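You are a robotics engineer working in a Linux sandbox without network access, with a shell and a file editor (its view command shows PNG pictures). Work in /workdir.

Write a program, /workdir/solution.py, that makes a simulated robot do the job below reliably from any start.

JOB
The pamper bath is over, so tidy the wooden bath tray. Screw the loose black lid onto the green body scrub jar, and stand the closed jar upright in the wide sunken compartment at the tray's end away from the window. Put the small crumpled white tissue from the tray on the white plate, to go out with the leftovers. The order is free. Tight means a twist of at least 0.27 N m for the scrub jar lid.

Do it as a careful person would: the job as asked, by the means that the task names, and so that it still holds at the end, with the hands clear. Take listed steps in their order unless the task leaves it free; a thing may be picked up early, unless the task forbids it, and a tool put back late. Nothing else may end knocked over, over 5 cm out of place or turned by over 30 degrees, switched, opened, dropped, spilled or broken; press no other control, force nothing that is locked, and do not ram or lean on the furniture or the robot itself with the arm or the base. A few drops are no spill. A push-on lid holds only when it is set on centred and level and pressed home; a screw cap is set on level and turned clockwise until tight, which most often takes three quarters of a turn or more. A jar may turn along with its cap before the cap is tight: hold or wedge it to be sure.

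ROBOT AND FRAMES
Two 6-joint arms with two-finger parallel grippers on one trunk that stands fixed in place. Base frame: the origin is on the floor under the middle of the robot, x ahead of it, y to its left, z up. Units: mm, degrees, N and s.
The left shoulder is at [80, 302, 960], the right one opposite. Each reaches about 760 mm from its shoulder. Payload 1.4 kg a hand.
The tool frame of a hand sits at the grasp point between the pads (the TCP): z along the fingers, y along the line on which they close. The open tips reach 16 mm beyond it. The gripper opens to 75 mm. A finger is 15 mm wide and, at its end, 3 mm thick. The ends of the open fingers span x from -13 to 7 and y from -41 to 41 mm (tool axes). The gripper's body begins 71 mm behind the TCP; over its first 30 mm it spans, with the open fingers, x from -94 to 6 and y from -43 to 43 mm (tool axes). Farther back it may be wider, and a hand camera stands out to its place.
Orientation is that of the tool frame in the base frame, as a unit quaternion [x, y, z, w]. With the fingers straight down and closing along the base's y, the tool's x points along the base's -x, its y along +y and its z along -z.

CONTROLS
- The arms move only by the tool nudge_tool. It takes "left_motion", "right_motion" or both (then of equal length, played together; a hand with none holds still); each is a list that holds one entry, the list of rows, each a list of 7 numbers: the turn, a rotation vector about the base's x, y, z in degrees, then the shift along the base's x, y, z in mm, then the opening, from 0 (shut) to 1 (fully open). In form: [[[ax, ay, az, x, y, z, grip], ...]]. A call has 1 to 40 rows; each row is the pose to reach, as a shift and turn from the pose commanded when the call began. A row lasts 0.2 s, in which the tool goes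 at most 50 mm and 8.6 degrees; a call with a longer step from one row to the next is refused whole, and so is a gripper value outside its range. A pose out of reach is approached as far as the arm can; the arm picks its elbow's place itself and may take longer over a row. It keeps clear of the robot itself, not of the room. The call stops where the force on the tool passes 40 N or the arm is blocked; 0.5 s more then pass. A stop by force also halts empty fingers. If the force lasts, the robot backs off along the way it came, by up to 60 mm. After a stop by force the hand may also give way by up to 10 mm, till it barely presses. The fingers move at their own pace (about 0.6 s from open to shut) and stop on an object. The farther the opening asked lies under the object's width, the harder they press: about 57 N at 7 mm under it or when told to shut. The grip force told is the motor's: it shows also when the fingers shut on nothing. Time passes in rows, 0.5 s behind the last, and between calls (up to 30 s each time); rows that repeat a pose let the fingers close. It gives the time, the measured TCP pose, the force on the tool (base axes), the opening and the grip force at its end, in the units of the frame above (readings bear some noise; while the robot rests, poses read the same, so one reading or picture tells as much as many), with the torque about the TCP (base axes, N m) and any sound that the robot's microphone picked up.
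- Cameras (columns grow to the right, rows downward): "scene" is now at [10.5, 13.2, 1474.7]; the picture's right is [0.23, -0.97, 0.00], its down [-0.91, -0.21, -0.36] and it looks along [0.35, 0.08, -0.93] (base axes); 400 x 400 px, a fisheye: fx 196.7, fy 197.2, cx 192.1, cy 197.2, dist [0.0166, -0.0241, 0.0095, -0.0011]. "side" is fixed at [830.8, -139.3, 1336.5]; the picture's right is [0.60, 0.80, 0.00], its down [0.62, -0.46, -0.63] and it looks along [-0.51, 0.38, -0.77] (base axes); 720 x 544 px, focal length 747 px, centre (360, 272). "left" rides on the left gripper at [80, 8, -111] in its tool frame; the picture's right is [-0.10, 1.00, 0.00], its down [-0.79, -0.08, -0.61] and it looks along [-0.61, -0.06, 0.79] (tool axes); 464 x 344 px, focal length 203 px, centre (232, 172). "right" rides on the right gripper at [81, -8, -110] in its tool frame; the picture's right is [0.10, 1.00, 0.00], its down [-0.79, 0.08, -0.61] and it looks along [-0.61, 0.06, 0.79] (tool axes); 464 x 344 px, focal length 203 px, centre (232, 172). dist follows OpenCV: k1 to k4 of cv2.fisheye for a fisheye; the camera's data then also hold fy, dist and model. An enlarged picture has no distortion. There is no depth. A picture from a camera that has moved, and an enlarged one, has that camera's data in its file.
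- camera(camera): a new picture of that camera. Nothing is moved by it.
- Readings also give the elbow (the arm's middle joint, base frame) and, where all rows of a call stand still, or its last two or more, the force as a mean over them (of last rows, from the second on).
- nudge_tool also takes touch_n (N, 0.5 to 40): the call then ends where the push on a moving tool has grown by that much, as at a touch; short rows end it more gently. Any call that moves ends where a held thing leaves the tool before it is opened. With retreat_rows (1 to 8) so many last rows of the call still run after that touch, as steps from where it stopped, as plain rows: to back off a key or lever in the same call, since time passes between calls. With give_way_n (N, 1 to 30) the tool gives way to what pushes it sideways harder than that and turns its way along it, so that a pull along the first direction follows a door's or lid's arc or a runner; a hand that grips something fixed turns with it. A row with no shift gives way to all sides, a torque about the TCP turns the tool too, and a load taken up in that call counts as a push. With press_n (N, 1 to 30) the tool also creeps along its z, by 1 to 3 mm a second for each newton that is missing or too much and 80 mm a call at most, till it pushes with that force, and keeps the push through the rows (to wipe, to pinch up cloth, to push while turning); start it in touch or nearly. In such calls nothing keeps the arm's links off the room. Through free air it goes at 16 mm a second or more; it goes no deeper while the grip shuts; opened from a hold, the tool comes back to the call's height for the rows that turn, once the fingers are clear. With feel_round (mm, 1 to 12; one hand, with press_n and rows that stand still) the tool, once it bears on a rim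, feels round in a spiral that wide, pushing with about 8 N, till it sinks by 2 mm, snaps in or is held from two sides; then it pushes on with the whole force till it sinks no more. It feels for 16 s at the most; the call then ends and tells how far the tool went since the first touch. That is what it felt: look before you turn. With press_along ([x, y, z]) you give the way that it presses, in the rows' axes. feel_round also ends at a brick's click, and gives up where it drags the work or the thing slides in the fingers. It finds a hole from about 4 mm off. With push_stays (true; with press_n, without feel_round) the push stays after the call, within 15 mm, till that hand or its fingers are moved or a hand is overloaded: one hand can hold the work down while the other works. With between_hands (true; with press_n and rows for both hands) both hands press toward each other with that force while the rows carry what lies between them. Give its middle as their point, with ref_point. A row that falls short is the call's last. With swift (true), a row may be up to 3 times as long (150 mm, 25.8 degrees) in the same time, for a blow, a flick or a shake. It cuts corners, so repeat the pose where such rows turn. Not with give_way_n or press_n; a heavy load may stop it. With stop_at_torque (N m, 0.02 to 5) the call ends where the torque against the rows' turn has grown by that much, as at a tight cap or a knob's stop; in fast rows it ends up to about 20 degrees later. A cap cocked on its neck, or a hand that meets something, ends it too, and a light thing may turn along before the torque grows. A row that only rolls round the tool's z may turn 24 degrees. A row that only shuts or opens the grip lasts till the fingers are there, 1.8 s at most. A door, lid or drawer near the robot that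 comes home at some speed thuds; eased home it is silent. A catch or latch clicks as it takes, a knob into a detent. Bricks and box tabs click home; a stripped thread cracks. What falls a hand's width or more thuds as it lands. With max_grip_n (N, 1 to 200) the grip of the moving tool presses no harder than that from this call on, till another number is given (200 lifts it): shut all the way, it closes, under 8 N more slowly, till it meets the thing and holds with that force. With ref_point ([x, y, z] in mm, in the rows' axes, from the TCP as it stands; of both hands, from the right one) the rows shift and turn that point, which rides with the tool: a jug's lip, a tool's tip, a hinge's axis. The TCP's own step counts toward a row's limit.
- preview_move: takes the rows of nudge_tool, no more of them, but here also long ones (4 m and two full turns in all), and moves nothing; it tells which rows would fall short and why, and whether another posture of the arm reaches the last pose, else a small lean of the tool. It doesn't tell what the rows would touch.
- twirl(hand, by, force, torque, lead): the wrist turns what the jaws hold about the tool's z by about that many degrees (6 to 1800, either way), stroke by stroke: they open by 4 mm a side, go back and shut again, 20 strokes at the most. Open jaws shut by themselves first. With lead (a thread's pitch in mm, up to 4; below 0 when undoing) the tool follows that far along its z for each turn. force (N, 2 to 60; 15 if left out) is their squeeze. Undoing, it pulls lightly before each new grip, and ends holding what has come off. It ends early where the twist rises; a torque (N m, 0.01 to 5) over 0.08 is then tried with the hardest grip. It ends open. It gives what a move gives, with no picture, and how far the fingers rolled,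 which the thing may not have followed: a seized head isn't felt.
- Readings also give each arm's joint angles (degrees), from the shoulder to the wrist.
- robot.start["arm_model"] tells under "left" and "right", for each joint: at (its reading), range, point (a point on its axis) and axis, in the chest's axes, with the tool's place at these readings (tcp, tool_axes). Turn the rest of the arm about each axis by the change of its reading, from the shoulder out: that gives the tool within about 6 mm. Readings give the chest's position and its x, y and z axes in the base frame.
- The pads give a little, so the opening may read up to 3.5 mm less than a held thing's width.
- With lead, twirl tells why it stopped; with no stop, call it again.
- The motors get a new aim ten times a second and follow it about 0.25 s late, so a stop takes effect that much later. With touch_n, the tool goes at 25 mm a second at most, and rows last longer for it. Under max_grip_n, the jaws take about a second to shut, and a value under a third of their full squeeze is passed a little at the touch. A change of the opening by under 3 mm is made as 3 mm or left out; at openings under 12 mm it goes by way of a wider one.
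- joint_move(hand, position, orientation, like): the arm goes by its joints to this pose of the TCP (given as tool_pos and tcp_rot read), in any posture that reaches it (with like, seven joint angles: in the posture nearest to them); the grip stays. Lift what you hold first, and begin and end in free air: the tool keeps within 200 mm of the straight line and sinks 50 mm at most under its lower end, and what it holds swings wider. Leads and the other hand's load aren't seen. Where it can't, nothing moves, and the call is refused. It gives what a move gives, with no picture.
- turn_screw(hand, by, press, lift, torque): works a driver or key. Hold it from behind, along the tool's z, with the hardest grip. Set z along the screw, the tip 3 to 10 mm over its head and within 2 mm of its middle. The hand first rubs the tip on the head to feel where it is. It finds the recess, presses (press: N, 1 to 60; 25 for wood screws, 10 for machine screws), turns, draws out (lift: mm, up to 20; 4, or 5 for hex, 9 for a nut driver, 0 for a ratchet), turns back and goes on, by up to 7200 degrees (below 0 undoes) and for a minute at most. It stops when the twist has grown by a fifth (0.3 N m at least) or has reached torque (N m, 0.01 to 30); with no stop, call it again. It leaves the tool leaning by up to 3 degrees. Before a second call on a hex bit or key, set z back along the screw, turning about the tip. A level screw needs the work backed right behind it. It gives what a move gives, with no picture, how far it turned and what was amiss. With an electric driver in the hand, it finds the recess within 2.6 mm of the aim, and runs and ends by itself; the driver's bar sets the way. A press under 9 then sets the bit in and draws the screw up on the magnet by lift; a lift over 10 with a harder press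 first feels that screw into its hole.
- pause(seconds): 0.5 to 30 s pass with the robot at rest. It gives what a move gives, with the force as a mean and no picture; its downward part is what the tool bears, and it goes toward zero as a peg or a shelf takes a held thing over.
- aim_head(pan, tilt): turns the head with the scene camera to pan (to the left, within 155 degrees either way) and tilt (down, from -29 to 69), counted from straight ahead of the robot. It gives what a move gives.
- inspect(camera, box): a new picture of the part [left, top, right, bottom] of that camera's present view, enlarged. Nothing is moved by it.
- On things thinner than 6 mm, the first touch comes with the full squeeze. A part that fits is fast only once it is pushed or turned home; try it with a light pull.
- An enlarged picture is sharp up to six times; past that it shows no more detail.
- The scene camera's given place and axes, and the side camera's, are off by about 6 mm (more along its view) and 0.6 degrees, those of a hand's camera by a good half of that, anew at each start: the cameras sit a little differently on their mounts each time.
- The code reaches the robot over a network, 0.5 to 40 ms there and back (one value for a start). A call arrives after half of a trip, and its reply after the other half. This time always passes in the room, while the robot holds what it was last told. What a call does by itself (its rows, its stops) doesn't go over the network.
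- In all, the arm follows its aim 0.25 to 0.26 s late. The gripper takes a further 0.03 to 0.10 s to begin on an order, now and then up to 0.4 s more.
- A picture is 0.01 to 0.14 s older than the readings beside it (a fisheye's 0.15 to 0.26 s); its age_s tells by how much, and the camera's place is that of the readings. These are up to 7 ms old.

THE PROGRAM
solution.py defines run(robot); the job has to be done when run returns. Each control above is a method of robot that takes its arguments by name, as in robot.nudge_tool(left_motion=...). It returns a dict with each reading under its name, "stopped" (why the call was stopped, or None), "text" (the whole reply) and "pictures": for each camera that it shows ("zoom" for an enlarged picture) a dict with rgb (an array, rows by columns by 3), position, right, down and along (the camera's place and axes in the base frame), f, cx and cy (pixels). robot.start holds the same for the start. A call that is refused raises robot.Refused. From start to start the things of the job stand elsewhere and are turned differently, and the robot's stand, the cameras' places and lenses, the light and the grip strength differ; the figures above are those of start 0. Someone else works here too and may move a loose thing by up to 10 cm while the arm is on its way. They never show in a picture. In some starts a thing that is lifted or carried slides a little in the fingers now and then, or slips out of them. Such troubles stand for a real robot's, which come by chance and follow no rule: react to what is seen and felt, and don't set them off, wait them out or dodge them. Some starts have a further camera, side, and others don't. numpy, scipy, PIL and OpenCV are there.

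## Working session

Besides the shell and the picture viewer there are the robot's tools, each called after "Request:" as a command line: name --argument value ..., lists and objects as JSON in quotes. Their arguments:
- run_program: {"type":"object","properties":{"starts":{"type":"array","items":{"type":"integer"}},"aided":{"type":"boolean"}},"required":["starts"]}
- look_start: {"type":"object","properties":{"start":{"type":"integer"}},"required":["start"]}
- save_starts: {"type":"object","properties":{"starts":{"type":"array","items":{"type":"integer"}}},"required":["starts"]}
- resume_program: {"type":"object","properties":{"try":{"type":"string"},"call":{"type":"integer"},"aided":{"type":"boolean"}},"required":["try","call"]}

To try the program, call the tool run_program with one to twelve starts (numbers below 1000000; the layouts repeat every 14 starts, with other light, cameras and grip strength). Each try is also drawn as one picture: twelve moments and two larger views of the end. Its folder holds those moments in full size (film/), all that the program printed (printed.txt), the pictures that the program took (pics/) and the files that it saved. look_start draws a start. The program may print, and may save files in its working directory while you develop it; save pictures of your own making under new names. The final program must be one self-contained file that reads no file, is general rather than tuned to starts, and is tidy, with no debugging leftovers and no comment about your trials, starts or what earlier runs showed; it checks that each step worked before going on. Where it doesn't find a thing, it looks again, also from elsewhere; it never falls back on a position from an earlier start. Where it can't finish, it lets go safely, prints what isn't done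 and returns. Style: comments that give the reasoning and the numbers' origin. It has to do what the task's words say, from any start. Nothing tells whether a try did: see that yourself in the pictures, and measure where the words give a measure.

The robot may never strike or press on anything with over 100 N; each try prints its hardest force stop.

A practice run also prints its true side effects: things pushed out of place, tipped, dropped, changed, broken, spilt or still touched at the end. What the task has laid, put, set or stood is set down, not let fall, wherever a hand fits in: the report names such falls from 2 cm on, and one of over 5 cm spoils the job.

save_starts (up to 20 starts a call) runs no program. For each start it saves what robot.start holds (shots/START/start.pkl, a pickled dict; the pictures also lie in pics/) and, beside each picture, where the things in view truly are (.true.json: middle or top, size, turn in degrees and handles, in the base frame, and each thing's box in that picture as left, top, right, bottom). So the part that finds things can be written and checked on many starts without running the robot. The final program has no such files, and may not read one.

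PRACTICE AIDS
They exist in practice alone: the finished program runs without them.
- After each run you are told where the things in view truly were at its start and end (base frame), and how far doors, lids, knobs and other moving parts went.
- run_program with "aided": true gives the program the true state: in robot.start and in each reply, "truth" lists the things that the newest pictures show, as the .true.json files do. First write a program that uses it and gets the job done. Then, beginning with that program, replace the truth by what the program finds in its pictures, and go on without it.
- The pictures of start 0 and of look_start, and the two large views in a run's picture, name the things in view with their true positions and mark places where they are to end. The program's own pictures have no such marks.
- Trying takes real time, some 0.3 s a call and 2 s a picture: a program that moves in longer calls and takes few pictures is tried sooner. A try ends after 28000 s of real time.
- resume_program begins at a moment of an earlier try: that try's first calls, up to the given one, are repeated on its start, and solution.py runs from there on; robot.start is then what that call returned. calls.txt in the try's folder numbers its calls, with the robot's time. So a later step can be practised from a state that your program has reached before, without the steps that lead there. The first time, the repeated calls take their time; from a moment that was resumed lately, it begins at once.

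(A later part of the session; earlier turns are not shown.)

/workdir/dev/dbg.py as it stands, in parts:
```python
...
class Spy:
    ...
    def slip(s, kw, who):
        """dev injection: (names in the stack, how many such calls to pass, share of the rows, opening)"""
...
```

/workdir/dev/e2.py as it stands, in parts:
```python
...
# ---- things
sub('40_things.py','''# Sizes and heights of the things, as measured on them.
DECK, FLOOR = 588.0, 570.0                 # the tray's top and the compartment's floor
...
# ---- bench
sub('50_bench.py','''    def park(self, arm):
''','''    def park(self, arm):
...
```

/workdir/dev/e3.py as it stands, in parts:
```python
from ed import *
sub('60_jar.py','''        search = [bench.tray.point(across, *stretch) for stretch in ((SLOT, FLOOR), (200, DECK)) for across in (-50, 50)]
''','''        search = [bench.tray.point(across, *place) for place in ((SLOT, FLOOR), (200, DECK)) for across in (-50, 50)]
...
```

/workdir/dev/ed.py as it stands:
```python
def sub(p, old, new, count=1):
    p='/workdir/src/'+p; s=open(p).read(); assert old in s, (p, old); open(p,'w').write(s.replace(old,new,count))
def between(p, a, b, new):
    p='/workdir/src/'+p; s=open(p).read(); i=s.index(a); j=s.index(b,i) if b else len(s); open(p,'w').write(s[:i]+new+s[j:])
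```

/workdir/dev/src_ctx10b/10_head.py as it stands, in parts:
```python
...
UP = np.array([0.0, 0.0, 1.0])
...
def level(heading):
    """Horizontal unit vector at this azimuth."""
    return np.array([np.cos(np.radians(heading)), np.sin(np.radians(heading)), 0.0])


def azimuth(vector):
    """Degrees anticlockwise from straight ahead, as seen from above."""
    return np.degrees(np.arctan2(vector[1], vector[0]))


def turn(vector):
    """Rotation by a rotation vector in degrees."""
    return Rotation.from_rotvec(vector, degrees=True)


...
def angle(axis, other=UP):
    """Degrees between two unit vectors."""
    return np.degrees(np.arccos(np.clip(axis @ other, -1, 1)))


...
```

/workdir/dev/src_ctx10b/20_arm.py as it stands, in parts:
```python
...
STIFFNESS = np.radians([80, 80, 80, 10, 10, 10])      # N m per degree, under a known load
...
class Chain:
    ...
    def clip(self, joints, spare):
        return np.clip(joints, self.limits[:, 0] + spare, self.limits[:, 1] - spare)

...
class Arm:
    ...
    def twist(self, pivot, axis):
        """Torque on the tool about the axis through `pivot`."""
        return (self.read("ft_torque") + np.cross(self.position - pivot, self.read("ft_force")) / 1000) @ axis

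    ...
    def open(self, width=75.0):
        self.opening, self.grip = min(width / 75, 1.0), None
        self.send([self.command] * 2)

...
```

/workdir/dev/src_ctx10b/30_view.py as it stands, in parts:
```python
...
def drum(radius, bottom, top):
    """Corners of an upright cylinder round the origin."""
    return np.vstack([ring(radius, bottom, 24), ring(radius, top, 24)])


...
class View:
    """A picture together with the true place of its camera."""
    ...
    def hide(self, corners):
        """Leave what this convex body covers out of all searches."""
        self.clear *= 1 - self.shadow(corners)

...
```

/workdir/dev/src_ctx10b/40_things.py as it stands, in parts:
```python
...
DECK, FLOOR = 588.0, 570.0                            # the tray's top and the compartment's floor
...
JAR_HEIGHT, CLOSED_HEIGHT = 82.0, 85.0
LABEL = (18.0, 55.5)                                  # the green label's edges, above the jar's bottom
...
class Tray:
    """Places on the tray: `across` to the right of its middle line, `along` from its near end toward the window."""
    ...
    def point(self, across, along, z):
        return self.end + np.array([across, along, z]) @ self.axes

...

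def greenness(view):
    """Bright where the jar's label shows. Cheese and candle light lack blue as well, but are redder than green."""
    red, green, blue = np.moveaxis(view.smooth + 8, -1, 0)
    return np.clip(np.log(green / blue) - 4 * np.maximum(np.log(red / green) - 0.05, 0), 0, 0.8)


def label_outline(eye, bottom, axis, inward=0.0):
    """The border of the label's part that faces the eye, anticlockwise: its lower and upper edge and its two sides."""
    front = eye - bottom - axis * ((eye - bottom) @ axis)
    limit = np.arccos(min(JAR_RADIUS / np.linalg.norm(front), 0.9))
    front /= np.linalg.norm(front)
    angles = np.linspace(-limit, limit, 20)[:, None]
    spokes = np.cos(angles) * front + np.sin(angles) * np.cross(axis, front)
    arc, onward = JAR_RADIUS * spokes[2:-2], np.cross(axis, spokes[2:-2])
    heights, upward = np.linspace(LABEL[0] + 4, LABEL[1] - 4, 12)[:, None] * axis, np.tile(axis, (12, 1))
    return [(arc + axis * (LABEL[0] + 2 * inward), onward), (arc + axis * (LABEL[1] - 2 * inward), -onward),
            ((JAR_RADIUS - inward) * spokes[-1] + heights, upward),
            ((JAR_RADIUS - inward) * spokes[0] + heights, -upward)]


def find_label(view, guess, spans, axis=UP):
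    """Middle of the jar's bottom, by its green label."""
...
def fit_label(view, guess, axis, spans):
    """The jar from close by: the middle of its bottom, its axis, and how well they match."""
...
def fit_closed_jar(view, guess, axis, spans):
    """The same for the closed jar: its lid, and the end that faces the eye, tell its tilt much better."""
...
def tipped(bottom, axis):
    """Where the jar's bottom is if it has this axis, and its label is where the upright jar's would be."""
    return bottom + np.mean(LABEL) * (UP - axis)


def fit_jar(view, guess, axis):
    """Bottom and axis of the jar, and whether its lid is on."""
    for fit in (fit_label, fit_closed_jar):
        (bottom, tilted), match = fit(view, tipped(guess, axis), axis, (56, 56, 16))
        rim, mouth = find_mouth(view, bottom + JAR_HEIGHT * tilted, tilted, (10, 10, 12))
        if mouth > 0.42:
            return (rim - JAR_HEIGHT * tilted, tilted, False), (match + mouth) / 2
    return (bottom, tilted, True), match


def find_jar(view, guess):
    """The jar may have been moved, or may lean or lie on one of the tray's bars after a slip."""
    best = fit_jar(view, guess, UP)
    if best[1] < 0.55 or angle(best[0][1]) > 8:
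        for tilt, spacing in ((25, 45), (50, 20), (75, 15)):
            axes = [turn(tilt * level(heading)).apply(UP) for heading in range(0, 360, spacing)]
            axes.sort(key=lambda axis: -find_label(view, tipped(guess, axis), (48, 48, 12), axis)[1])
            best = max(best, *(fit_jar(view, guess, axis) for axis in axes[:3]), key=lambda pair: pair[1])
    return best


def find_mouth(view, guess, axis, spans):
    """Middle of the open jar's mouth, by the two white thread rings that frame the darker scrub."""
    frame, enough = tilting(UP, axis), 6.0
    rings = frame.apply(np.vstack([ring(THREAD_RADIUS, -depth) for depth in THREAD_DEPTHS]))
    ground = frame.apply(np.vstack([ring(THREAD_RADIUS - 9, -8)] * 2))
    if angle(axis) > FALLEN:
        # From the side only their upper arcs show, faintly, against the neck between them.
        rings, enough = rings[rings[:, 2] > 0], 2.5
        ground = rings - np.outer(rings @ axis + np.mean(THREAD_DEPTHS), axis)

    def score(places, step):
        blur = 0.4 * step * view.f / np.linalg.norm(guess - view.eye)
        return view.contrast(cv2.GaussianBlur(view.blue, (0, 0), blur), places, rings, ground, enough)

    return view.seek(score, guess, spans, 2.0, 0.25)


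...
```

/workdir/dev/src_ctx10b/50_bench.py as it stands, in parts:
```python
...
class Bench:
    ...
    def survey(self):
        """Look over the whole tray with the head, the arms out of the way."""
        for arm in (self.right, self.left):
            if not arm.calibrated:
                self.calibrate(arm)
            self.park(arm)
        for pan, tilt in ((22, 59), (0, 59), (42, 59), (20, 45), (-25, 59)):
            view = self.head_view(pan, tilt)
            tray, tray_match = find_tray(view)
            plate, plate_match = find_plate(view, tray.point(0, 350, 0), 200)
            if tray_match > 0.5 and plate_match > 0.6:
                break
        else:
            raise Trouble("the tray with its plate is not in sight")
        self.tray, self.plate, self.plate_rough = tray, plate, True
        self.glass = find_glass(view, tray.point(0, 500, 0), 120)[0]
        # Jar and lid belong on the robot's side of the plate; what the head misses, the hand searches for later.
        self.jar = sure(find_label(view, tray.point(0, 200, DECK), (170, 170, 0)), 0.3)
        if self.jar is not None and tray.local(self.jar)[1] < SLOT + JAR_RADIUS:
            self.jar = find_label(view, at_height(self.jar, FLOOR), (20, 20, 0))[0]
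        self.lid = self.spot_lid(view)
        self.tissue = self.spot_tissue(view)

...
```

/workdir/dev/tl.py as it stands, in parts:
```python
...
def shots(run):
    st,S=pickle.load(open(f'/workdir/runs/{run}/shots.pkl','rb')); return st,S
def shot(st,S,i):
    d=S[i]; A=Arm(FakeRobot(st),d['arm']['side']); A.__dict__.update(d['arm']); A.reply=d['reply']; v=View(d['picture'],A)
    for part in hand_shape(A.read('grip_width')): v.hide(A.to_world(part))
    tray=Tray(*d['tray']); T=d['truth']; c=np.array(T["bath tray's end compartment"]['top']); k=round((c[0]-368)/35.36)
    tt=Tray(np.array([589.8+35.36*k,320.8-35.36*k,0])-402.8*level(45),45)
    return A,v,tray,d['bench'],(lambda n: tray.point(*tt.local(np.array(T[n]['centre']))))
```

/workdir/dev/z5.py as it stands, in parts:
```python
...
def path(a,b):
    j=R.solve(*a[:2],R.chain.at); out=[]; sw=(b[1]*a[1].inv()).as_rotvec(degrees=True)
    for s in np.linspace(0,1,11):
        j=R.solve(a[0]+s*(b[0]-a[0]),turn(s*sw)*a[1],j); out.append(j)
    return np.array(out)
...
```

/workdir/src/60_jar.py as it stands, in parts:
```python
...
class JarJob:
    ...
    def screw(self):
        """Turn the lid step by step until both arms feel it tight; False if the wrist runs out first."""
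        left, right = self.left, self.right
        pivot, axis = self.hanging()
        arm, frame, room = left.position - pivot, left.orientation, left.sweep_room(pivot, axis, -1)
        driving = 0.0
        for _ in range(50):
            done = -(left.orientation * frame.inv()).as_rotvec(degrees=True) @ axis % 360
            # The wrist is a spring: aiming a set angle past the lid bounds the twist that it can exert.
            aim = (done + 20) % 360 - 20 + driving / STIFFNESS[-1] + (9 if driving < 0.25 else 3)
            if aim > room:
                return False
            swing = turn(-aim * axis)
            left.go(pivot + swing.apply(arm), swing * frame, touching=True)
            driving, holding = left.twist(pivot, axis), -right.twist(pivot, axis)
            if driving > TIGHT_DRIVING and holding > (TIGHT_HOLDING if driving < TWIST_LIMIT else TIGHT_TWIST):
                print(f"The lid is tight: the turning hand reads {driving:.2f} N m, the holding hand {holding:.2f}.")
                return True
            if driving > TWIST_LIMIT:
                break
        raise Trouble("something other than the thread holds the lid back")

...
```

```bash
cd /workdir/dev; cat > c1.py <<'E'
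from tl import *
import glob,json,os
from multiprocessing import Pool
def load():
    f='/workdir/dev/labelshots.pkl'
    if os.path.exists(f): return pickle.load(open(f,'rb'))
    seen=set(); D=[]
    for d in sorted(glob.glob('/workdir/runs/0[456]?_start*'),reverse=True):
        run=d.split('/')[-1]; s=run.split('start')[1]
        if s in seen or run<'042' or run[:3] in ('043','053','054','055','056','057'): continue
        try: st,S=shots(run)
        except Exception: continue
        seen.add(s); k=0
        for i,x in enumerate(S):
            w=x['where']
            if w in('see_jar','see_held_jar','hold_jar') and x['picture']['f']>300 and 'scrub jar lid' in x['truth'] and "bath tray's end compartment" in x['truth']:
                A,v,tray,b,tru=shot(st,S,i); c=tru('body scrub jar'); l=tru('scrub jar lid'); t=x['truth']['body scrub jar']['tilt']; cap=np.linalg.norm(l-c)<48
                if cap and t>5: ax=(l-c)/np.linalg.norm(l-c)
                elif t<=3: ax=UP
                else: continue
                if t>30: continue
                if w=='hold_jar': w+=str(k%2); k+=1
                D.append(dict(run=run,i=i,w=w+('C' if cap else 'O'),rgb=x['picture']['rgb'],v=(v.f,v.middle,v.axes,v.eye,v.clear.astype(np.uint8)),bot=c-41*ax,ax=ax,tray=(tray.end,tray.heading),guess=b['jar']))
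        for j in sorted(glob.glob(d+'/pics/*_zoom.json')):
            m=json.load(open(j))
            if m['position'][2]>1300:
                T={t['name']:t for t in st['truth']}; x=S[0]; A,v,tray,b,tru=shot(st,S,0)
                rgb=cv2.imread(j[:-4]+'png')[...,::-1]; v=View(dict(m,rgb=rgb))
                D.append(dict(run=run,i=-1,w='head',rgb=rgb,v=(v.f,v.middle,v.axes,v.eye,v.clear.astype(np.uint8)),bot=tru('body scrub jar')-41*UP,ax=UP,tray=(tray.end,tray.heading),guess=None)); break
    pickle.dump(D,open(f,'wb')); return D
def view(d):
    f,mid,axes,eye,clear=d['v']; v=View(dict(rgb=d['rgb'],f=f,cx=mid[0]+.5,cy=mid[1]+.5,right=axes[0],down=axes[1],along=axes[2],position=eye)); v.clear=clear.astype(np.float32); return v,Tray(*d['tray'])
def make(knee,slope,base=0.0,top=0.8,off=8):
    def g(view):
        red,green,blue=np.moveaxis(view.smooth+off,-1,0)
        return np.clip(np.log(green/blue)-base-slope*np.maximum(np.log(red/green)-knee,0),0,top)
    return g
D=load()
def one(a):
    global greenness
    k,par=a; d=D[k]; v,tray=view(d)
    if par: greenness=make(*par)
    if d['w']=='head':
        p,m=find_label(v,tray.point(0,200,DECK),(170,170,0)); ax=UP
        v.hide(d['bot']+drum(45,-5,90)); m2=find_label(v,tray.point(0,200,DECK),(170,170,0))[1]
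        return np.r_[m,tray.axes@(p-d['bot']),m2]
    g=d['bot']+[2,-2,2]
    if d['w'].startswith('hold') or d['w']=='see_jarC': (p,ax),m=fit_closed_jar(v,g,d['ax'],(12,12,12) if d['w'].startswith('hold_jar1') else (36,36,36) if d['w'].startswith('hold') else (56,56,16))
    else: (p,ax),m=fit_label(v,g,d['ax'],(56,56,16) if d['w']=='see_jarO' else (16,16,12))
    return np.r_[m,tray.axes@(p+41*ax-d['bot']-41*d['ax']),angle(ax,d['ax'])]
if __name__=='__main__':
    np.set_printoptions(precision=2); W=np.array([d['w'] for d in D])
    for par in eval(sys.argv[1]):
        with Pool(2) as p: R=np.array(p.map(one,[(k,par) for k in range(len(D))]))
        print(par)
        for w in sorted(set(W)):
            r=R[W==w]; dev=r[:,1:4]-np.median(r[:,1:4],0)
            print(' ',w.ljust(14),len(r),'m %.2f %.2f %.2f'%tuple(np.percentile(r[:,0],(0,10,50))),'bias',np.median(r[:,1:4],0).round(1),'err %.1f %.1f %.1f'%tuple(np.percentile(np.linalg.norm(dev,axis=1),(50,90,100))),'tilt %.2f %.2f %.2f'%tuple(np.percentile(r[:,4],(50,90,100))))
E
time OMP_NUM_THREADS=1 python3 c1.py "[(0.05,4),(0.2,4),(0.05,1.5)]"
```

```text
(0.05, 4)
  head           33 m 0.44 0.51 0.57 bias [-0.5  0.4  0. ] err 1.3 2.2 2.7 tilt 0.06 0.10 0.13
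  hold_jar0C     32 m 0.44 0.52 0.59 bias [-7.4  7.3  9.6] err 12.2 22.4 35.0 tilt 6.65 8.35 10.28
  hold_jar1C     32 m 0.36 0.39 0.44 bias [-0.8  0.8  6.3] err 4.7 8.7 17.3 tilt 1.97 4.06 6.60
  see_held_jarC  95 m 0.64 0.72 0.86 bias [-1.3 -1.8 -1.1] err 2.7 5.3 11.4 tilt 1.22 2.71 5.17
  see_held_jarO  69 m 0.62 0.75 0.84 bias [-2.1 -1.6 -0. ] err 2.4 3.9 8.3 tilt 1.13 1.93 4.73
  see_jarC       32 m 0.53 0.58 0.65 bias [-3.3 -1.3  2.2] err 1.6 3.7 5.0 tilt 0.79 1.40 2.20
  see_jarO       76 m 0.36 0.48 0.69 bias [-2.1 -0.9 -0.1] err 3.0 7.4 11.4 tilt 1.94 3.33 9.09
(0.2, 4)
  head           33 m 0.44 0.51 0.57 bias [-0.5  0.4  0. ] err 1.3 2.2 2.7 tilt 0.06 0.10 0.13
  hold_jar0C     32 m 0.44 0.52 0.59 bias [-7.4  7.3  9.6] err 12.2 22.4 35.0 tilt 6.65 8.35 10.28
  hold_jar1C     32 m 0.36 0.39 0.44 bias [-0.8  0.8  6.3] err 4.7 8.7 17.3 tilt 1.97 4.06 6.60
  see_held_jarC  95 m 0.64 0.72 0.86 bias [-1.3 -1.8 -1.1] err 2.7 5.3 11.4 tilt 1.22 2.71 5.17
  see_held_jarO  69 m 0.62 0.75 0.84 bias [-2.1 -1.6 -0. ] err 2.4 3.9 8.3 tilt 1.13 1.93 4.73
  see_jarC       32 m 0.53 0.58 0.65 bias [-3.3 -1.3  2.2] err 1.6 3.7 5.0 tilt 0.79 1.40 2.20
  see_jarO       76 m 0.36 0.48 0.69 bias [-2.1 -0.9 -0.1] err 3.0 7.4 11.4 tilt 1.94 3.33 9.09
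(0.05, 1.5)
  head           33 m 0.44 0.51 0.57 bias [-0.5  0.4  0. ] err 1.3 2.2 2.7 tilt 0.06 0.10 0.13
  hold_jar0C     32 m 0.44 0.52 0.59 bias [-7.4  7.3  9.6] err 12.2 22.4 35.0 tilt 6.65 8.35 10.28
  hold_jar1C     32 m 0.36 0.39 0.44 bias [-0.8  0.8  6.3] err 4.7 8.7 17.3 tilt 1.97 4.06 6.60
  see_held_jarC  95 m 0.64 0.72 0.86 bias [-1.3 -1.8 -1.1] err 2.7 5.3 11.4 tilt 1.22 2.71 5.17
  see_held_jarO  69 m 0.62 0.75 0.84 bias [-2.1 -1.6 -0. ] err 2.4 3.9 8.3 tilt 1.13 1.93 4.73
  see_jarC       32 m 0.53 0.58 0.65 bias [-3.3 -1.3  2.2] err 1.6 3.7 5.0 tilt 0.79 1.40 2.20
  see_jarO       76 m 0.36 0.48 0.69 bias [-2.1 -0.9 -0.1] err 3.0 7.4 11.4 tilt 1.94 3.33 9.09
real	3m29.824s
user	6m24.054s
sys	0m9.661s
```

```bash
cd /workdir/dev; sed -i 's/^    global greenness$/    import tl/; s/if par: greenness=make/if par: tl.greenness=make/' c1.py; time OMP_NUM_THREADS=1 python3 c1.py "[(0.2,4),(0.05,1.5),(0.15,2.5),(0.28,4),(-1,1.0,-1.0)]"
```

```text
(0.2, 4)
  head           33 m 0.42 0.43 0.48 bias [0.7 0.8 0. ] err 1.5 2.1 3.0 tilt 0.16 0.21 0.25
  hold_jar0C     32 m 0.46 0.54 0.62 bias [-5.9  6.4  8.3] err 11.3 24.2 33.1 tilt 6.23 8.33 8.60
  hold_jar1C     32 m 0.38 0.44 0.48 bias [-0.9 -0.5  5.8] err 4.9 8.3 10.1 tilt 1.92 3.31 5.25
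  see_held_jarC  95 m 0.50 0.66 0.86 bias [-1.8 -1.7  1.1] err 2.9 5.4 11.7 tilt 1.42 2.96 4.95
  see_held_jarO  69 m 0.62 0.75 0.86 bias [-3.3 -1.3  2.5] err 2.4 4.0 5.4 tilt 0.99 2.37 3.26
  see_jarC       32 m 0.50 0.56 0.62 bias [-3.4 -1.2  2.4] err 1.8 4.3 10.5 tilt 0.72 1.27 2.25
  see_jarO       76 m 0.59 0.68 0.79 bias [-4.1 -0.7  4.2] err 2.2 4.7 6.7 tilt 0.75 1.19 3.80
(0.05, 1.5)
  head           33 m 0.44 0.48 0.52 bias [-0.1  0.3  0. ] err 1.3 1.9 2.9 tilt 0.09 0.11 0.13
  hold_jar0C     32 m 0.51 0.55 0.62 bias [-6.   6.6  9.5] err 12.5 23.5 34.3 tilt 6.57 8.45 9.21
  hold_jar1C     32 m 0.43 0.45 0.48 bias [-0.1 -0.8  5.5] err 4.4 8.4 19.7 tilt 1.74 3.65 6.51
  see_held_jarC  95 m 0.59 0.80 0.88 bias [-1.7 -1.7  1.1] err 3.0 5.3 11.6 tilt 1.07 2.49 4.88
  see_held_jarO  69 m 0.73 0.82 0.89 bias [-3.2 -1.2  2.3] err 2.4 3.8 5.8 tilt 0.83 1.60 6.09
  see_jarC       32 m 0.52 0.59 0.67 bias [-3.4 -1.3  2.3] err 1.8 3.7 5.2 tilt 0.70 1.27 3.31
  see_jarO       76 m 0.55 0.66 0.79 bias [-3.9 -0.7  4.2] err 2.4 4.6 6.8 tilt 1.12 1.85 7.51
(0.15, 2.5)
  head           33 m 0.43 0.44 0.49 bias [0.5 0.8 0. ] err 1.5 2.1 2.6 tilt 0.15 0.19 0.22
  hold_jar0C     32 m 0.48 0.54 0.61 bias [-6.   6.7  9.4] err 11.6 23.8 34.0 tilt 6.35 8.36 9.17
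  hold_jar1C     32 m 0.44 0.46 0.48 bias [-0.6 -1.   6. ] err 4.8 7.7 19.9 tilt 1.71 3.86 6.47
  see_held_jarC  95 m 0.52 0.79 0.88 bias [-1.8 -1.8  1.1] err 2.9 5.3 11.6 tilt 1.16 2.50 4.58
  see_held_jarO  69 m 0.68 0.77 0.88 bias [-3.3 -1.3  2.4] err 2.4 3.9 5.5 tilt 0.98 1.68 4.21
  see_jarC       32 m 0.51 0.55 0.62 bias [-3.5 -1.4  2.6] err 1.7 4.2 11.5 tilt 0.70 1.18 2.96
  see_jarO       76 m 0.61 0.68 0.79 bias [-4.1 -0.7  4.2] err 2.2 4.0 6.6 tilt 0.87 1.44 7.41
(0.28, 4)
  head           33 m 0.36 0.40 0.44 bias [2.5 0.7 0. ] err 1.5 3.0 3.4 tilt 0.16 0.19 0.27
  hold_jar0C     32 m 0.50 0.54 0.63 bias [-5.9  6.4  9.4] err 12.4 23.8 34.1 tilt 6.37 8.64 9.12
  hold_jar1C     32 m 0.40 0.43 0.49 bias [ 0.2 -2.2  4.8] err 4.1 9.2 20.7 tilt 1.85 3.92 6.72
  see_held_jarC  95 m 0.54 0.62 0.73 bias [-1.8 -1.7  2. ] err 3.1 5.5 11.9 tilt 1.94 4.20 6.28
  see_held_jarO  69 m 0.62 0.71 0.77 bias [-3.7 -1.2  3.5] err 2.4 4.1 5.8 tilt 1.10 2.88 3.69
  see_jarC       32 m 0.56 0.60 0.64 bias [-3.8 -1.2  2.7] err 1.9 4.9 6.5 tilt 0.80 1.38 2.09
  see_jarO       76 m 0.66 0.71 0.77 bias [-4.5 -0.5  5.6] err 2.1 4.2 6.7 tilt 0.78 1.22 2.11
(-1, 1.0, -1.0)
  head           33 m 0.44 0.45 0.50 bias [0.3 0.8 0. ] err 1.2 2.0 2.5 tilt 0.10 0.11 0.12
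  hold_jar0C     32 m 0.47 0.55 0.62 bias [-6.2  7.   9.6] err 12.7 23.6 34.4 tilt 6.69 8.48 9.32
  hold_jar1C     32 m 0.40 0.44 0.49 bias [ 0.5 -1.8  5.4] err 3.9 7.9 9.1 tilt 1.73 3.83 5.65
  see_held_jarC  95 m 0.66 0.78 0.86 bias [-1.7 -1.6  1.4] err 3.1 5.4 11.7 tilt 1.08 2.67 4.89
  see_held_jarO  69 m 0.73 0.80 0.86 bias [-3.4 -1.2  2.7] err 2.3 3.8 5.3 tilt 0.77 1.60 4.40
  see_jarC       32 m 0.52 0.60 0.68 bias [-3.5 -1.4  2.3] err 1.7 3.8 5.2 tilt 0.70 1.32 3.22
  see_jarO       76 m 0.54 0.70 0.79 bias [-4.1 -0.6  4.7] err 2.2 4.3 7.1 tilt 1.08 1.80 6.85
real	4m38.110s
user	8m45.163s
sys	0m18.165s
```

```bash
cd /workdir/dev; cat > e4.py <<'E'
from ed import *
between('40_things.py','def greenness(view):','def label_outline','''def greenness(view):
    """Bright where the jar's label shows: it reads about 0.8 whatever the colour cast, grey and wood 0 or less."""
    red, green, blue = np.moveaxis(view.smooth + 8, -1, 0)
    return np.clip(np.log(green * green / (red * blue)), 0, 0.8)


''')
between('40_things.py','def fit_jar(view, guess, axis):','def find_mouth','''def fit_jar(view, guess, axis):
    """Bottom and axis of the jar, and whether its lid is on."""
    for fit in (fit_label, fit_closed_jar):
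        (bottom, tilted), match = fit(view, tipped(guess, axis), axis, (56, 56, 16))
        # Barcode and glare can fake a slight tilt of the label, so the thread rings have the last word on that.
        middle, ways = bottom + np.mean(LABEL) * tilted, [tilted, UP] if angle(tilted) < 15 else [tilted]
        mouths = [(*find_mouth(view, middle + (JAR_HEIGHT - np.mean(LABEL)) * way, way, (10, 10, 12)), way)
                  for way in ways]
        rim, mouth, way = max(mouths, key=lambda found: found[1])
        if mouth > 0.42:
            return (rim - JAR_HEIGHT * way, way, False), (match + mouth) / 2
    return (bottom, tilted, True), match


def find_jar(view, guess):
    """The jar may have been moved, or may lean or lie on one of the tray's bars after a slip."""
    def merit(finding):
        # Among so many tilted guesses one may fit a little better by chance, so they have to win clearly.
        (_, axis, _), match = finding
        return match - 0.1 * (angle(axis) > 8)

    best = fit_jar(view, guess, UP)
    if best[1] < 0.5 or angle(best[0][1]) > 8:
        for tilt, spacing in ((25, 45), (50, 20), (75, 15)):
            axes = [turn(tilt * level(heading)).apply(UP) for heading in range(0, 360, spacing)]
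            axes.sort(key=lambda axis: -find_label(view, tipped(guess, axis), (48, 48, 12), axis)[1])
            best = max(best, *(fit_jar(view, guess, axis) for axis in axes[:3]), key=merit)
    return best


''')
sub('50_bench.py','(170, 170, 0)), 0.3)','(170, 170, 0)), 0.25)')
E
PYTHONPATH=. python3 e4.py; cat > c2.py <<'E'
from c1 import *
E_=[d for d in D if d['w'].startswith('see_jar')]
def two(k):
    d=E_[k]; v,tray=view(d); t0=time.time()
    (bot,ax,cp),m=find_jar(v,d['guess'])
    return np.r_[d['w'][-1]=='C',cp,angle(ax),m,tray.axes@(bot+41*ax-d['bot']-41*d['ax']),time.time()-t0]
if __name__=='__main__':
    np.set_printoptions(precision=2)
    with Pool(2) as p: R=np.array(p.map(two,range(len(E_))))
    for cap in (0,1):
        C=R[R[:,0]==cap]; print('cap',cap,len(C)); print(np.percentile(C[:,1:],(0,10,50,90,100),axis=0))
    for d,r in zip(E_,R):
        if r[0]!=r[1] or r[2]>4 or r[3]<.55: print(d['run'],d['i'],r)
E
time OMP_NUM_THREADS=1 python3 c2.py; cat a1.py; time OMP_NUM_THREADS=1 python3 a2.py 052_start38 049_start33 054_start38 056_start33 057_start33 2>&1 | tail -40
```

```text
cap 0 76
[[ 0.    0.    0.61 -5.99 -3.02 -1.1   0.17]
 [ 0.    0.    0.7  -4.57 -2.22 -0.31  0.19]
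 [ 0.    0.    0.73 -2.98 -0.69  1.44  0.24]
 [ 0.    0.    0.77 -1.13  1.57  2.64  0.28]
 [ 0.    0.73  0.8   0.18  3.82  4.22  0.38]]
cap 1 32
[[ 1.    0.23  0.54 -5.45 -4.11 -0.68  0.63]
 [ 1.    0.31  0.6  -4.83 -2.51  0.23  0.71]
 [ 1.    0.76  0.68 -3.51 -1.41  2.37  0.89]
 [ 1.    1.29  0.74 -1.37 -0.36  3.89  1.09]
 [ 1.    3.33  0.79 -0.31 -0.08  6.09  1.93]]
045_start15 24 [ 1.    1.    1.38  0.54 -2.75 -2.22  2.19  1.47]
from tl import *
def lying(runs):
    D=[]
    for run in runs:
        st,S=shots(run)
        for i,s in enumerate(S):
            if s['where']=='see_jar' and s['picture']['f']>300 and s['truth']['body scrub jar']['tilt']>12:
                A,v,tray,b,tru=shot(st,S,i); c=tru('body scrub jar')
                if np.linalg.norm((b['jar']-c)[:2])<45: D.append((run,i,c,s['truth']['body scrub jar']['tilt'],b['jar'],v,tray))
    return D
if __name__=='__main__':
  D=lying(sys.argv[1:])
  for run,i,c,t,g,v,tray in D[::3]:
    t0=time.time(); R=[]
    for tilt in (25,50,75):
        for h in range(0,360,30):
            ax=turn(tilt*level(h+90)).apply(UP)
            p,m=find_label(v,g+np.mean(LABEL)*(UP-ax),(40,40,16),ax); R.append((round(m,2),tilt,h))
    R.sort(reverse=True); print(run,i,t,R[:6],round(time.time()-t0,1))
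    for m,tilt,h in R[:4]:
        ax=turn(tilt*level(h+90)).apply(UP)
        (b,a),m=fit_label(v,g+np.mean(LABEL)*(UP-ax),ax,(40,40,16))
        (b2,a2),m2=fit_closed_jar(v,b,a,(8,8,8))
        print('   ',tray.axes@(b+41*a-c),round(angle(a)),round(azimuth(a)),round(m,2),'mouth',round(find_mouth(v,b+82*a,a,(10,10,12))[1],2),'closed',tray.axes@(b2+41*a2-c),round(angle(a2)),round(azimuth(a2)),round(m2,2))
052_start38 7 t73 [ 3.7 -2.  -3.7] 74 h-133 cap0 m0.61 mouth 0.56 17.5s
052_start38 9 t73 [-5.2 -1.1  0.5] 73 h-135 cap0 m0.68 mouth 0.69 18.0s
052_start38 16 t73 [ 1.8 -1.1 -1.5] 73 h-134 cap0 m0.59 mouth 0.60 15.2s
052_start38 18 t73 [-4.8  1.   1.5] 76 h-133 cap0 m0.61 mouth 0.65 19.1s
052_start38 25 t73 [-8.1  2.5  8.7] 73 h-133 cap0 m0.62 mouth 0.60 17.4s
052_start38 27 t73 [-6.4  1.   3.2] 76 h-133 cap0 m0.60 mouth 0.69 17.9s
052_start38 34 t73 [ 3.4 -1.8 -3.5] 74 h-133 cap0 m0.59 mouth 0.52 14.7s
052_start38 36 t73 [-1.6 -2.1 -2.7] 73 h-135 cap0 m0.59 mouth 0.68 21.3s
052_start38 43 t73 [-7.   0.8  3.5] 74 h-133 cap0 m0.64 mouth 0.74 19.2s
049_start33 19 t71 [-7.6  3.   9.8] 71 h-167 cap1 m0.62 mouth 0.33 19.3s
049_start33 28 t71 [-7.1  2.2  9.1] 71 h-167 cap1 m0.63 mouth 0.32 19.2s
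049_start33 37 t71 [-6.9  2.6  9.4] 71 h-167 cap1 m0.66 mouth 0.33 19.2s
049_start33 46 t71 [-7.2  2.7  9.4] 71 h-167 cap1 m0.67 mouth 0.31 20.4s
049_start33 55 t71 [-7.3  2.7  9.7] 71 h-167 cap1 m0.65 mouth 0.32 21.3s
054_start38 2 t73 [-2.  -1.1 -5.3] 76 h-133 cap0 m0.58 mouth 0.57 18.5s
056_start33 2 t71 [-7.   2.2  8.9] 71 h-167 cap1 m0.70 mouth 0.30 19.5s
056_start33 5 t71 [-6.9  2.4  8.8] 71 h-167 cap1 m0.69 mouth 0.33 19.6s
056_start33 8 t71 [-7.   2.2  8.6] 71 h-167 cap1 m0.67 mouth 0.32 19.7s
056_start33 11 t71 [-6.8  2.3  8.7] 71 h-167 cap1 m0.70 mouth 0.32 19.2s
056_start33 14 t71 [-6.6  2.   8.3] 71 h-167 cap1 m0.69 mouth 0.32 15.0s
056_start33 17 t71 [-6.6  2.3  8.4] 71 h-167 cap1 m0.66 mouth 0.32 21.3s
057_start33 2 t71 [-6.9  2.6  9. ] 71 h-167 cap1 m0.67 mouth 0.30 19.3s
057_start33 8 t71 [-8.8 -1.4  2.2] 73 h-166 cap1 m0.75 mouth 0.38 18.8s
057_start33 12 t71 [-7.   2.5  8.8] 71 h-167 cap1 m0.70 mouth 0.31 16.2s
057_start33 21 t71 [-7.4  3.   9. ] 71 h-168 cap1 m0.66 mouth 0.31 16.3s
real	0m26.044s
user	0m45.901s
sys	0m3.500s

real	3m57.714s
user	7m32.387s
sys	0m4.821s
```

```bash
cd /workdir/dev; cat > e5.py <<'E'
from ed import *
sub('60_jar.py','''        driving = 0.0
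        for _ in range(50):
''','''        driving = 0.3   # so that the first step is a short one, in case the lid is nearly home
        for _ in range(50):
''')
sub('60_jar.py','''            # The wrist is a spring: aiming a set angle past the lid bounds the twist that it can exert.
            aim = (done + 20) % 360 - 20 + driving / STIFFNESS[-1] + (9 if driving < 0.25 else 3)
''','''            # The wrist is a spring: each degree that it aims past the lid adds at most 0.17 N m to the twist.
            step = 9 if driving < 0.25 else 3 if driving < 0.5 else 1.5
            aim = (done + 20) % 360 - 20 + driving / STIFFNESS[-1] + step
''')
E
PYTHONPATH=. python3 e5.py; cat z15.py; python3 z15.py 045 049 052 059 061
```

```text
from tl import *
from collections import Counter
C=Counter(); N=0
for d in sorted(sum((glob.glob(f'/workdir/runs/{r}_start*') for r in sys.argv[1:]),[])):
    try: T=pickle.load(open(f'{d}/trace.pkl','rb'))
    except Exception: continue
    last={}; out=[]; N+=1
    for t in T:
        for n,L in t['truth'].items():
            if not any(w in n for w in ('lime','orange','glass')) and n!='bath tray': continue
            key=n[:4]+str(int(L['size'][0])); cur=np.r_[L['centre'],L['tilt']]
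            if key in last and np.abs(cur-last[key][0]).max()>1.5:
                w=[w for w in t['who'] if w not in('send','follow','go','settle','track')][-2:]
                out.append(f"{t['n']}({t['n']-last[key][1]}):{key}:{'>'.join(w)}:{np.abs(cur-last[key][0])[:3].max():.0f}/{cur[3]-last[key][0][3]:.0f}")
            last[key]=(cur,t['n'])
    if out: print(d.split('/')[-1],*out)
print(N)
045_start14 134(1):oran54:take>grasp:2/-3
045_start24 20(1):oran58:take_jar>grasp:2/-12 20(1):lime64:take_jar>grasp:3/-12 21(1):oran58:take_jar>lift_jar:6/-23 21(1):lime64:take_jar>lift_jar:5/-23 55(1):oran58:close_jar>put_lid:1/2 55(1):lime64:close_jar>put_lid:1/2
045_start25 124(1):lime64:take>grasp:3/-15 124(1):oran54:take>grasp:4/-15 125(3):oran58:work>take:2/-16
045_start26 127(1):oran54:take>grasp:2/-3
049_start28 163(1):oran54:take>grasp:1/-2
049_start29 26(17):oran54:park>glide:2/-5
049_start32 62(3):oran54:start_thread>sweep:2/-3
049_start33 69(4):oran58:close_jar>swing_jar:1/-2 69(4):lime64:close_jar>swing_jar:1/-2 177(118):oran54:work>take:2/-6
059_start14 133(1):oran54:take>grasp:2/-3
31
```

```bash
cd /workdir/dev; cat > c3.py <<'E'
from tl import *
for d in sorted(sum((glob.glob(f'/workdir/runs/{r}_start*') for r in sys.argv[1:]),[])):
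    try: T=pickle.load(open(f'{d}/trace.pkl','rb'))
    except Exception: continue
    for i,t in enumerate(T):
        if t['who'][-3:-1]==['take','grasp']:
            p=T[i-1]; a,b=(x['truth'].get('crumpled tissue') for x in (p,t))
            if not a or not b: continue
            R=Rotation.from_quat(p['left_tcp_rot']); h=azimuth(R.apply([0,1,0]))-90; ax=np.array([level(h),level(h+90),UP])
            jig=max([np.abs(np.r_[t['truth'][n]['centre'],t['truth'][n]['tilt']]-np.r_[p['truth'][n]['centre'],p['truth'][n]['tilt']]).max() for n in t['truth'] if n in p['truth'] and n[:4] in('lime','oran') and t['truth'][n]['size'][0]==p['truth'][n]['size'][0]] or [-1])
            print(d.split('/')[-1].ljust(14),t['n'],'jig',jig,'h%.0f lean %.0f'%(h,angle(-R.apply(UP))),'tis',ax@(np.array(b['centre'])-a['centre']),'tilt',b['tilt'],'turn',b.get('turn_deg',b.get('turn')),'w',t['left_grip_width'],t['left_grip_force'],'dt %.1f'%(t['time_s']-p['time_s']),'dF',ax@(np.array(t['left_ft_force'])-p['left_ft_force']),'dP',ax@(np.array(t['left_tool_pos'])-p['left_tool_pos']),'pre',ax@(np.array(a['centre'])-T[0]['truth'].get('crumpled tissue',a)['centre']))
            break
E
python3 c3.py 045 049 052 059 061
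```

```text
045_start14    134 jig 3.0 h-3 lean 59 tis [ 1.2 -3.9  1. ] tilt 7 turn None w 24.1 6.3 dt 2.5 dF [ 4.   1.4 -2.9] dP [ 0.1  1.3 -1. ] pre [0. 0. 0.]
045_start15    132 jig 0.0 h2 lean 61 tis [-0. -1.  0.] tilt 0 turn None w 24.3 13.7 dt 2.7 dF [ 2.3  0.6 -0.1] dP [-0.9 -0.5 -1.4] pre [0. 0. 0.]
045_start17    122 jig 0.0 h-6 lean 60 tis [-0.7 -3.1  0. ] tilt 2 turn None w 23.5 7.5 dt 3.0 dF [-1.6 -1.9  1.5] dP [ 0.4  0.2 -0.9] pre [0. 0. 0.]
045_start23    133 jig 0.0 h0 lean 64 tis [0. 1. 0.] tilt 1 turn None w 24.8 8.6 dt 2.5 dF [ 0.3  0.9 -0.8] dP [-0.1 -0.8 -1.9] pre [0. 0. 0.]
045_start24    128 jig 0.0 h3 lean 65 tis [0.2 4.  1. ] tilt 3 turn None w 25.2 8.5 dt 2.5 dF [ 2.4 -0.5 -1.6] dP [ 0.4 -0.1 -1.9] pre [0. 0. 0.]
045_start25    124 jig 15.0 h-4 lean 61 tis [ 3.1 -1.8  0. ] tilt 1 turn None w 24.1 5.0 dt 2.5 dF [ 3.6  0.9 -0.9] dP [-0.2  0.3 -1.1] pre [0. 0. 0.]
045_start26    127 jig 3.0 h3 lean 57 tis [ 0.8 -4.   0. ] tilt 3 turn None w 24.8 7.8 dt 2.5 dF [ 1.2  0.4 -1.4] dP [-1.3  1.8 -1.6] pre [0. 0. 0.]
045_start27    126 jig 0.0 h-1 lean 62 tis [ 0. -1.  0.] tilt 0 turn None w 25.5 7.4 dt 2.6 dF [0.6 0.4 0.5] dP [ 0.1 -0.4 -0.1] pre [0. 0. 0.]
049_start28    163 jig 2.0 h6 lean 54 tis [-0.3 -3.   0. ] tilt 0 turn None w 26.8 10.0 dt 2.4 dF [ 4.1  1.4 -2.2] dP [-0.5  1.6 -1.2] pre [0. 0. 0.]
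049_start29    178 jig 0.0 h-5 lean 61 tis [-0.1  1.   0. ] tilt 0 turn None w 24.0 6.1 dt 3.0 dF [-0.   0.4 -2.1] dP [-1.5 -0.6 -2.2] pre [0. 0. 0.]
049_start30    156 jig 0.0 h-6 lean 55 tis [-0.1  1.   0. ] tilt 1 turn None w 24.8 4.8 dt 2.9 dF [ 0.6 -0.   0.1] dP [ 0.  -0.1 -0.1] pre [0. 0. 0.]
049_start31    213 jig 0.0 h-6 lean 56 tis [-2.7 -3.3  0. ] tilt 1 turn None w 25.0 2.9 dt 2.6 dF [ 3.9  1.  -2.1] dP [-0.3  0.2 -1.6] pre [0. 0. 0.]
049_start32    228 jig 0.0 h-6 lean 60 tis [-3.7 -3.4  0. ] tilt 1 turn None w 21.7 4.6 dt 3.4 dF [ 1.3  0.2 -0.6] dP [-0.4 -0.3 -1.7] pre [0. 0. 0.]
049_start33    178 jig 0.0 h-1 lean 61 tis [ 0. -1.  1.] tilt 1 turn None w 25.9 10.3 dt 2.4 dF [1.7 0.3 1.1] dP [ 0.6 -0.2 -0.2] pre [0. 0. 0.]
049_start35    133 jig 0.0 h-2 lean 61 tis [-6.9 -4.2  0. ] tilt 4 turn None w 22.3 6.6 dt 2.9 dF [-0.1  0.1  0.7] dP [-0.5 -0.  -2.5] pre [0. 0. 0.]
049_start36    128 jig 0.0 h-4 lean 58 tis [-0.1  1.   0. ] tilt 0 turn None w 26.1 3.6 dt 2.5 dF [ 1.7  0.2 -1.3] dP [ 0.2  0.1 -1.2] pre [0. 0. 0.]
052_start37    138 jig 0.0 h0 lean 64 tis [0. 0. 0.] tilt 0 turn None w 26.7 9.6 dt 2.3 dF [-1.7  0.1  1.2] dP [-1.3  0.1 -2.6] pre [0. 0. 0.]
052_start38    126 jig 0.0 h1 lean 69 tis [0.1 4.  0. ] tilt 0 turn None w 23.9 6.4 dt 2.7 dF [ 1.1 -0.4 -1.5] dP [ 0.2 -0.2 -1. ] pre [0. 0. 0.]
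052_start39    128 jig 0.0 h1 lean 64 tis [-0. -2.  0.] tilt 0 turn None w 25.4 8.9 dt 2.4 dF [ 1.  -0.6 -2.8] dP [ 0.1  1.9 -0.8] pre [0. 0. 0.]
052_start40    131 jig 0.0 h-5 lean 58 tis [ 0.2 -2.   1. ] tilt 1 turn None w 25.5 3.8 dt 2.5 dF [-0.1 -1.3  0.6] dP [ 0.  -0.2 -0.1] pre [0. 0. 0.]
052_start41    149 jig 0.0 h-0 lean 65 tis [-0.  1.  0.] tilt 0 turn None w 26.0 3.7 dt 2.6 dF [ 2.1  0.4 -1.4] dP [-0.5 -0.5 -2.5] pre [0. 0. 0.]
052_start42    129 jig 0.0 h6 lean 58 tis [ 0.4 -6.1  2. ] tilt 10 turn None w 25.6 12.7 dt 2.5 dF [ 0.7 -0.6  1.2] dP [ 0.7  2.8 -0.9] pre [0. 0. 0.]
052_start43    131 jig 0.0 h-0 lean 61 tis [-0.  1.  0.] tilt 0 turn None w 25.5 11.8 dt 2.5 dF [1.3 0.1 0. ] dP [-0.6 -0.6 -1.4] pre [0. 0. 0.]
052_start44    128 jig 0.0 h1 lean 58 tis [0. 1. 0.] tilt 1 turn None w 26.0 4.2 dt 2.5 dF [ 1.6 -0.4 -1.6] dP [-0.7 -0.8 -1.6] pre [0. 0. 0.]
059_start14    133 jig 3.0 h-2 lean 59 tis [ 1.1 -2.   0. ] tilt 2 turn None w 25.2 10.7 dt 2.5 dF [-0.3 -0.8 -0.6] dP [-0.1  0.2 -1.3] pre [0. 0. 0.]
059_start18    127 jig 0.0 h-6 lean 61 tis [-1.7 -3.2  1. ] tilt 3 turn None w 23.6 5.3 dt 2.7 dF [ 3.4  0.7 -2.2] dP [-0.4 -1.1 -2.3] pre [0. 0. 0.]
059_start23    131 jig 0.0 h-0 lean 64 tis [0. 0. 0.] tilt 0 turn None w 24.8 10.6 dt 2.6 dF [-1.9 -0.2  3.4] dP [-0.8 -0.4 -1. ] pre [0. 0. 0.]
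059_start29    131 jig 0.0 h3 lean 60 tis [-1.  1.  0.] tilt 1 turn None w 25.0 6.2 dt 2.7 dF [ 2.2 -0.4 -0.6] dP [-0.2 -0.8 -1.2] pre [0. 0. 0.]
059_start38    134 jig 0.0 h2 lean 65 tis [-0.8  7.   0. ] tilt 0 turn None w 26.9 7.5 dt 2.3 dF [ 0.7  0.2 -0.5] dP [-1.3  0.5 -2.5] pre [0. 0. 0.]
059_start41    132 jig 0.0 h-0 lean 65 tis [-0.  3.  0.] tilt 0 turn None w 26.2 11.1 dt 2.7 dF [ 0.6 -1.  -0.8] dP [ 0.7  0.2 -0.2] pre [0. 0. 0.]
061_start7005  170 jig 0.0 h0 lean 57 tis [-0. -1.  0.] tilt 0 turn None w 24.4 7.0 dt 3.1 dF [ 1.6 -0.7 -2.6] dP [-0.2 -0.3 -1.7] pre [0. 0. 0.]
```

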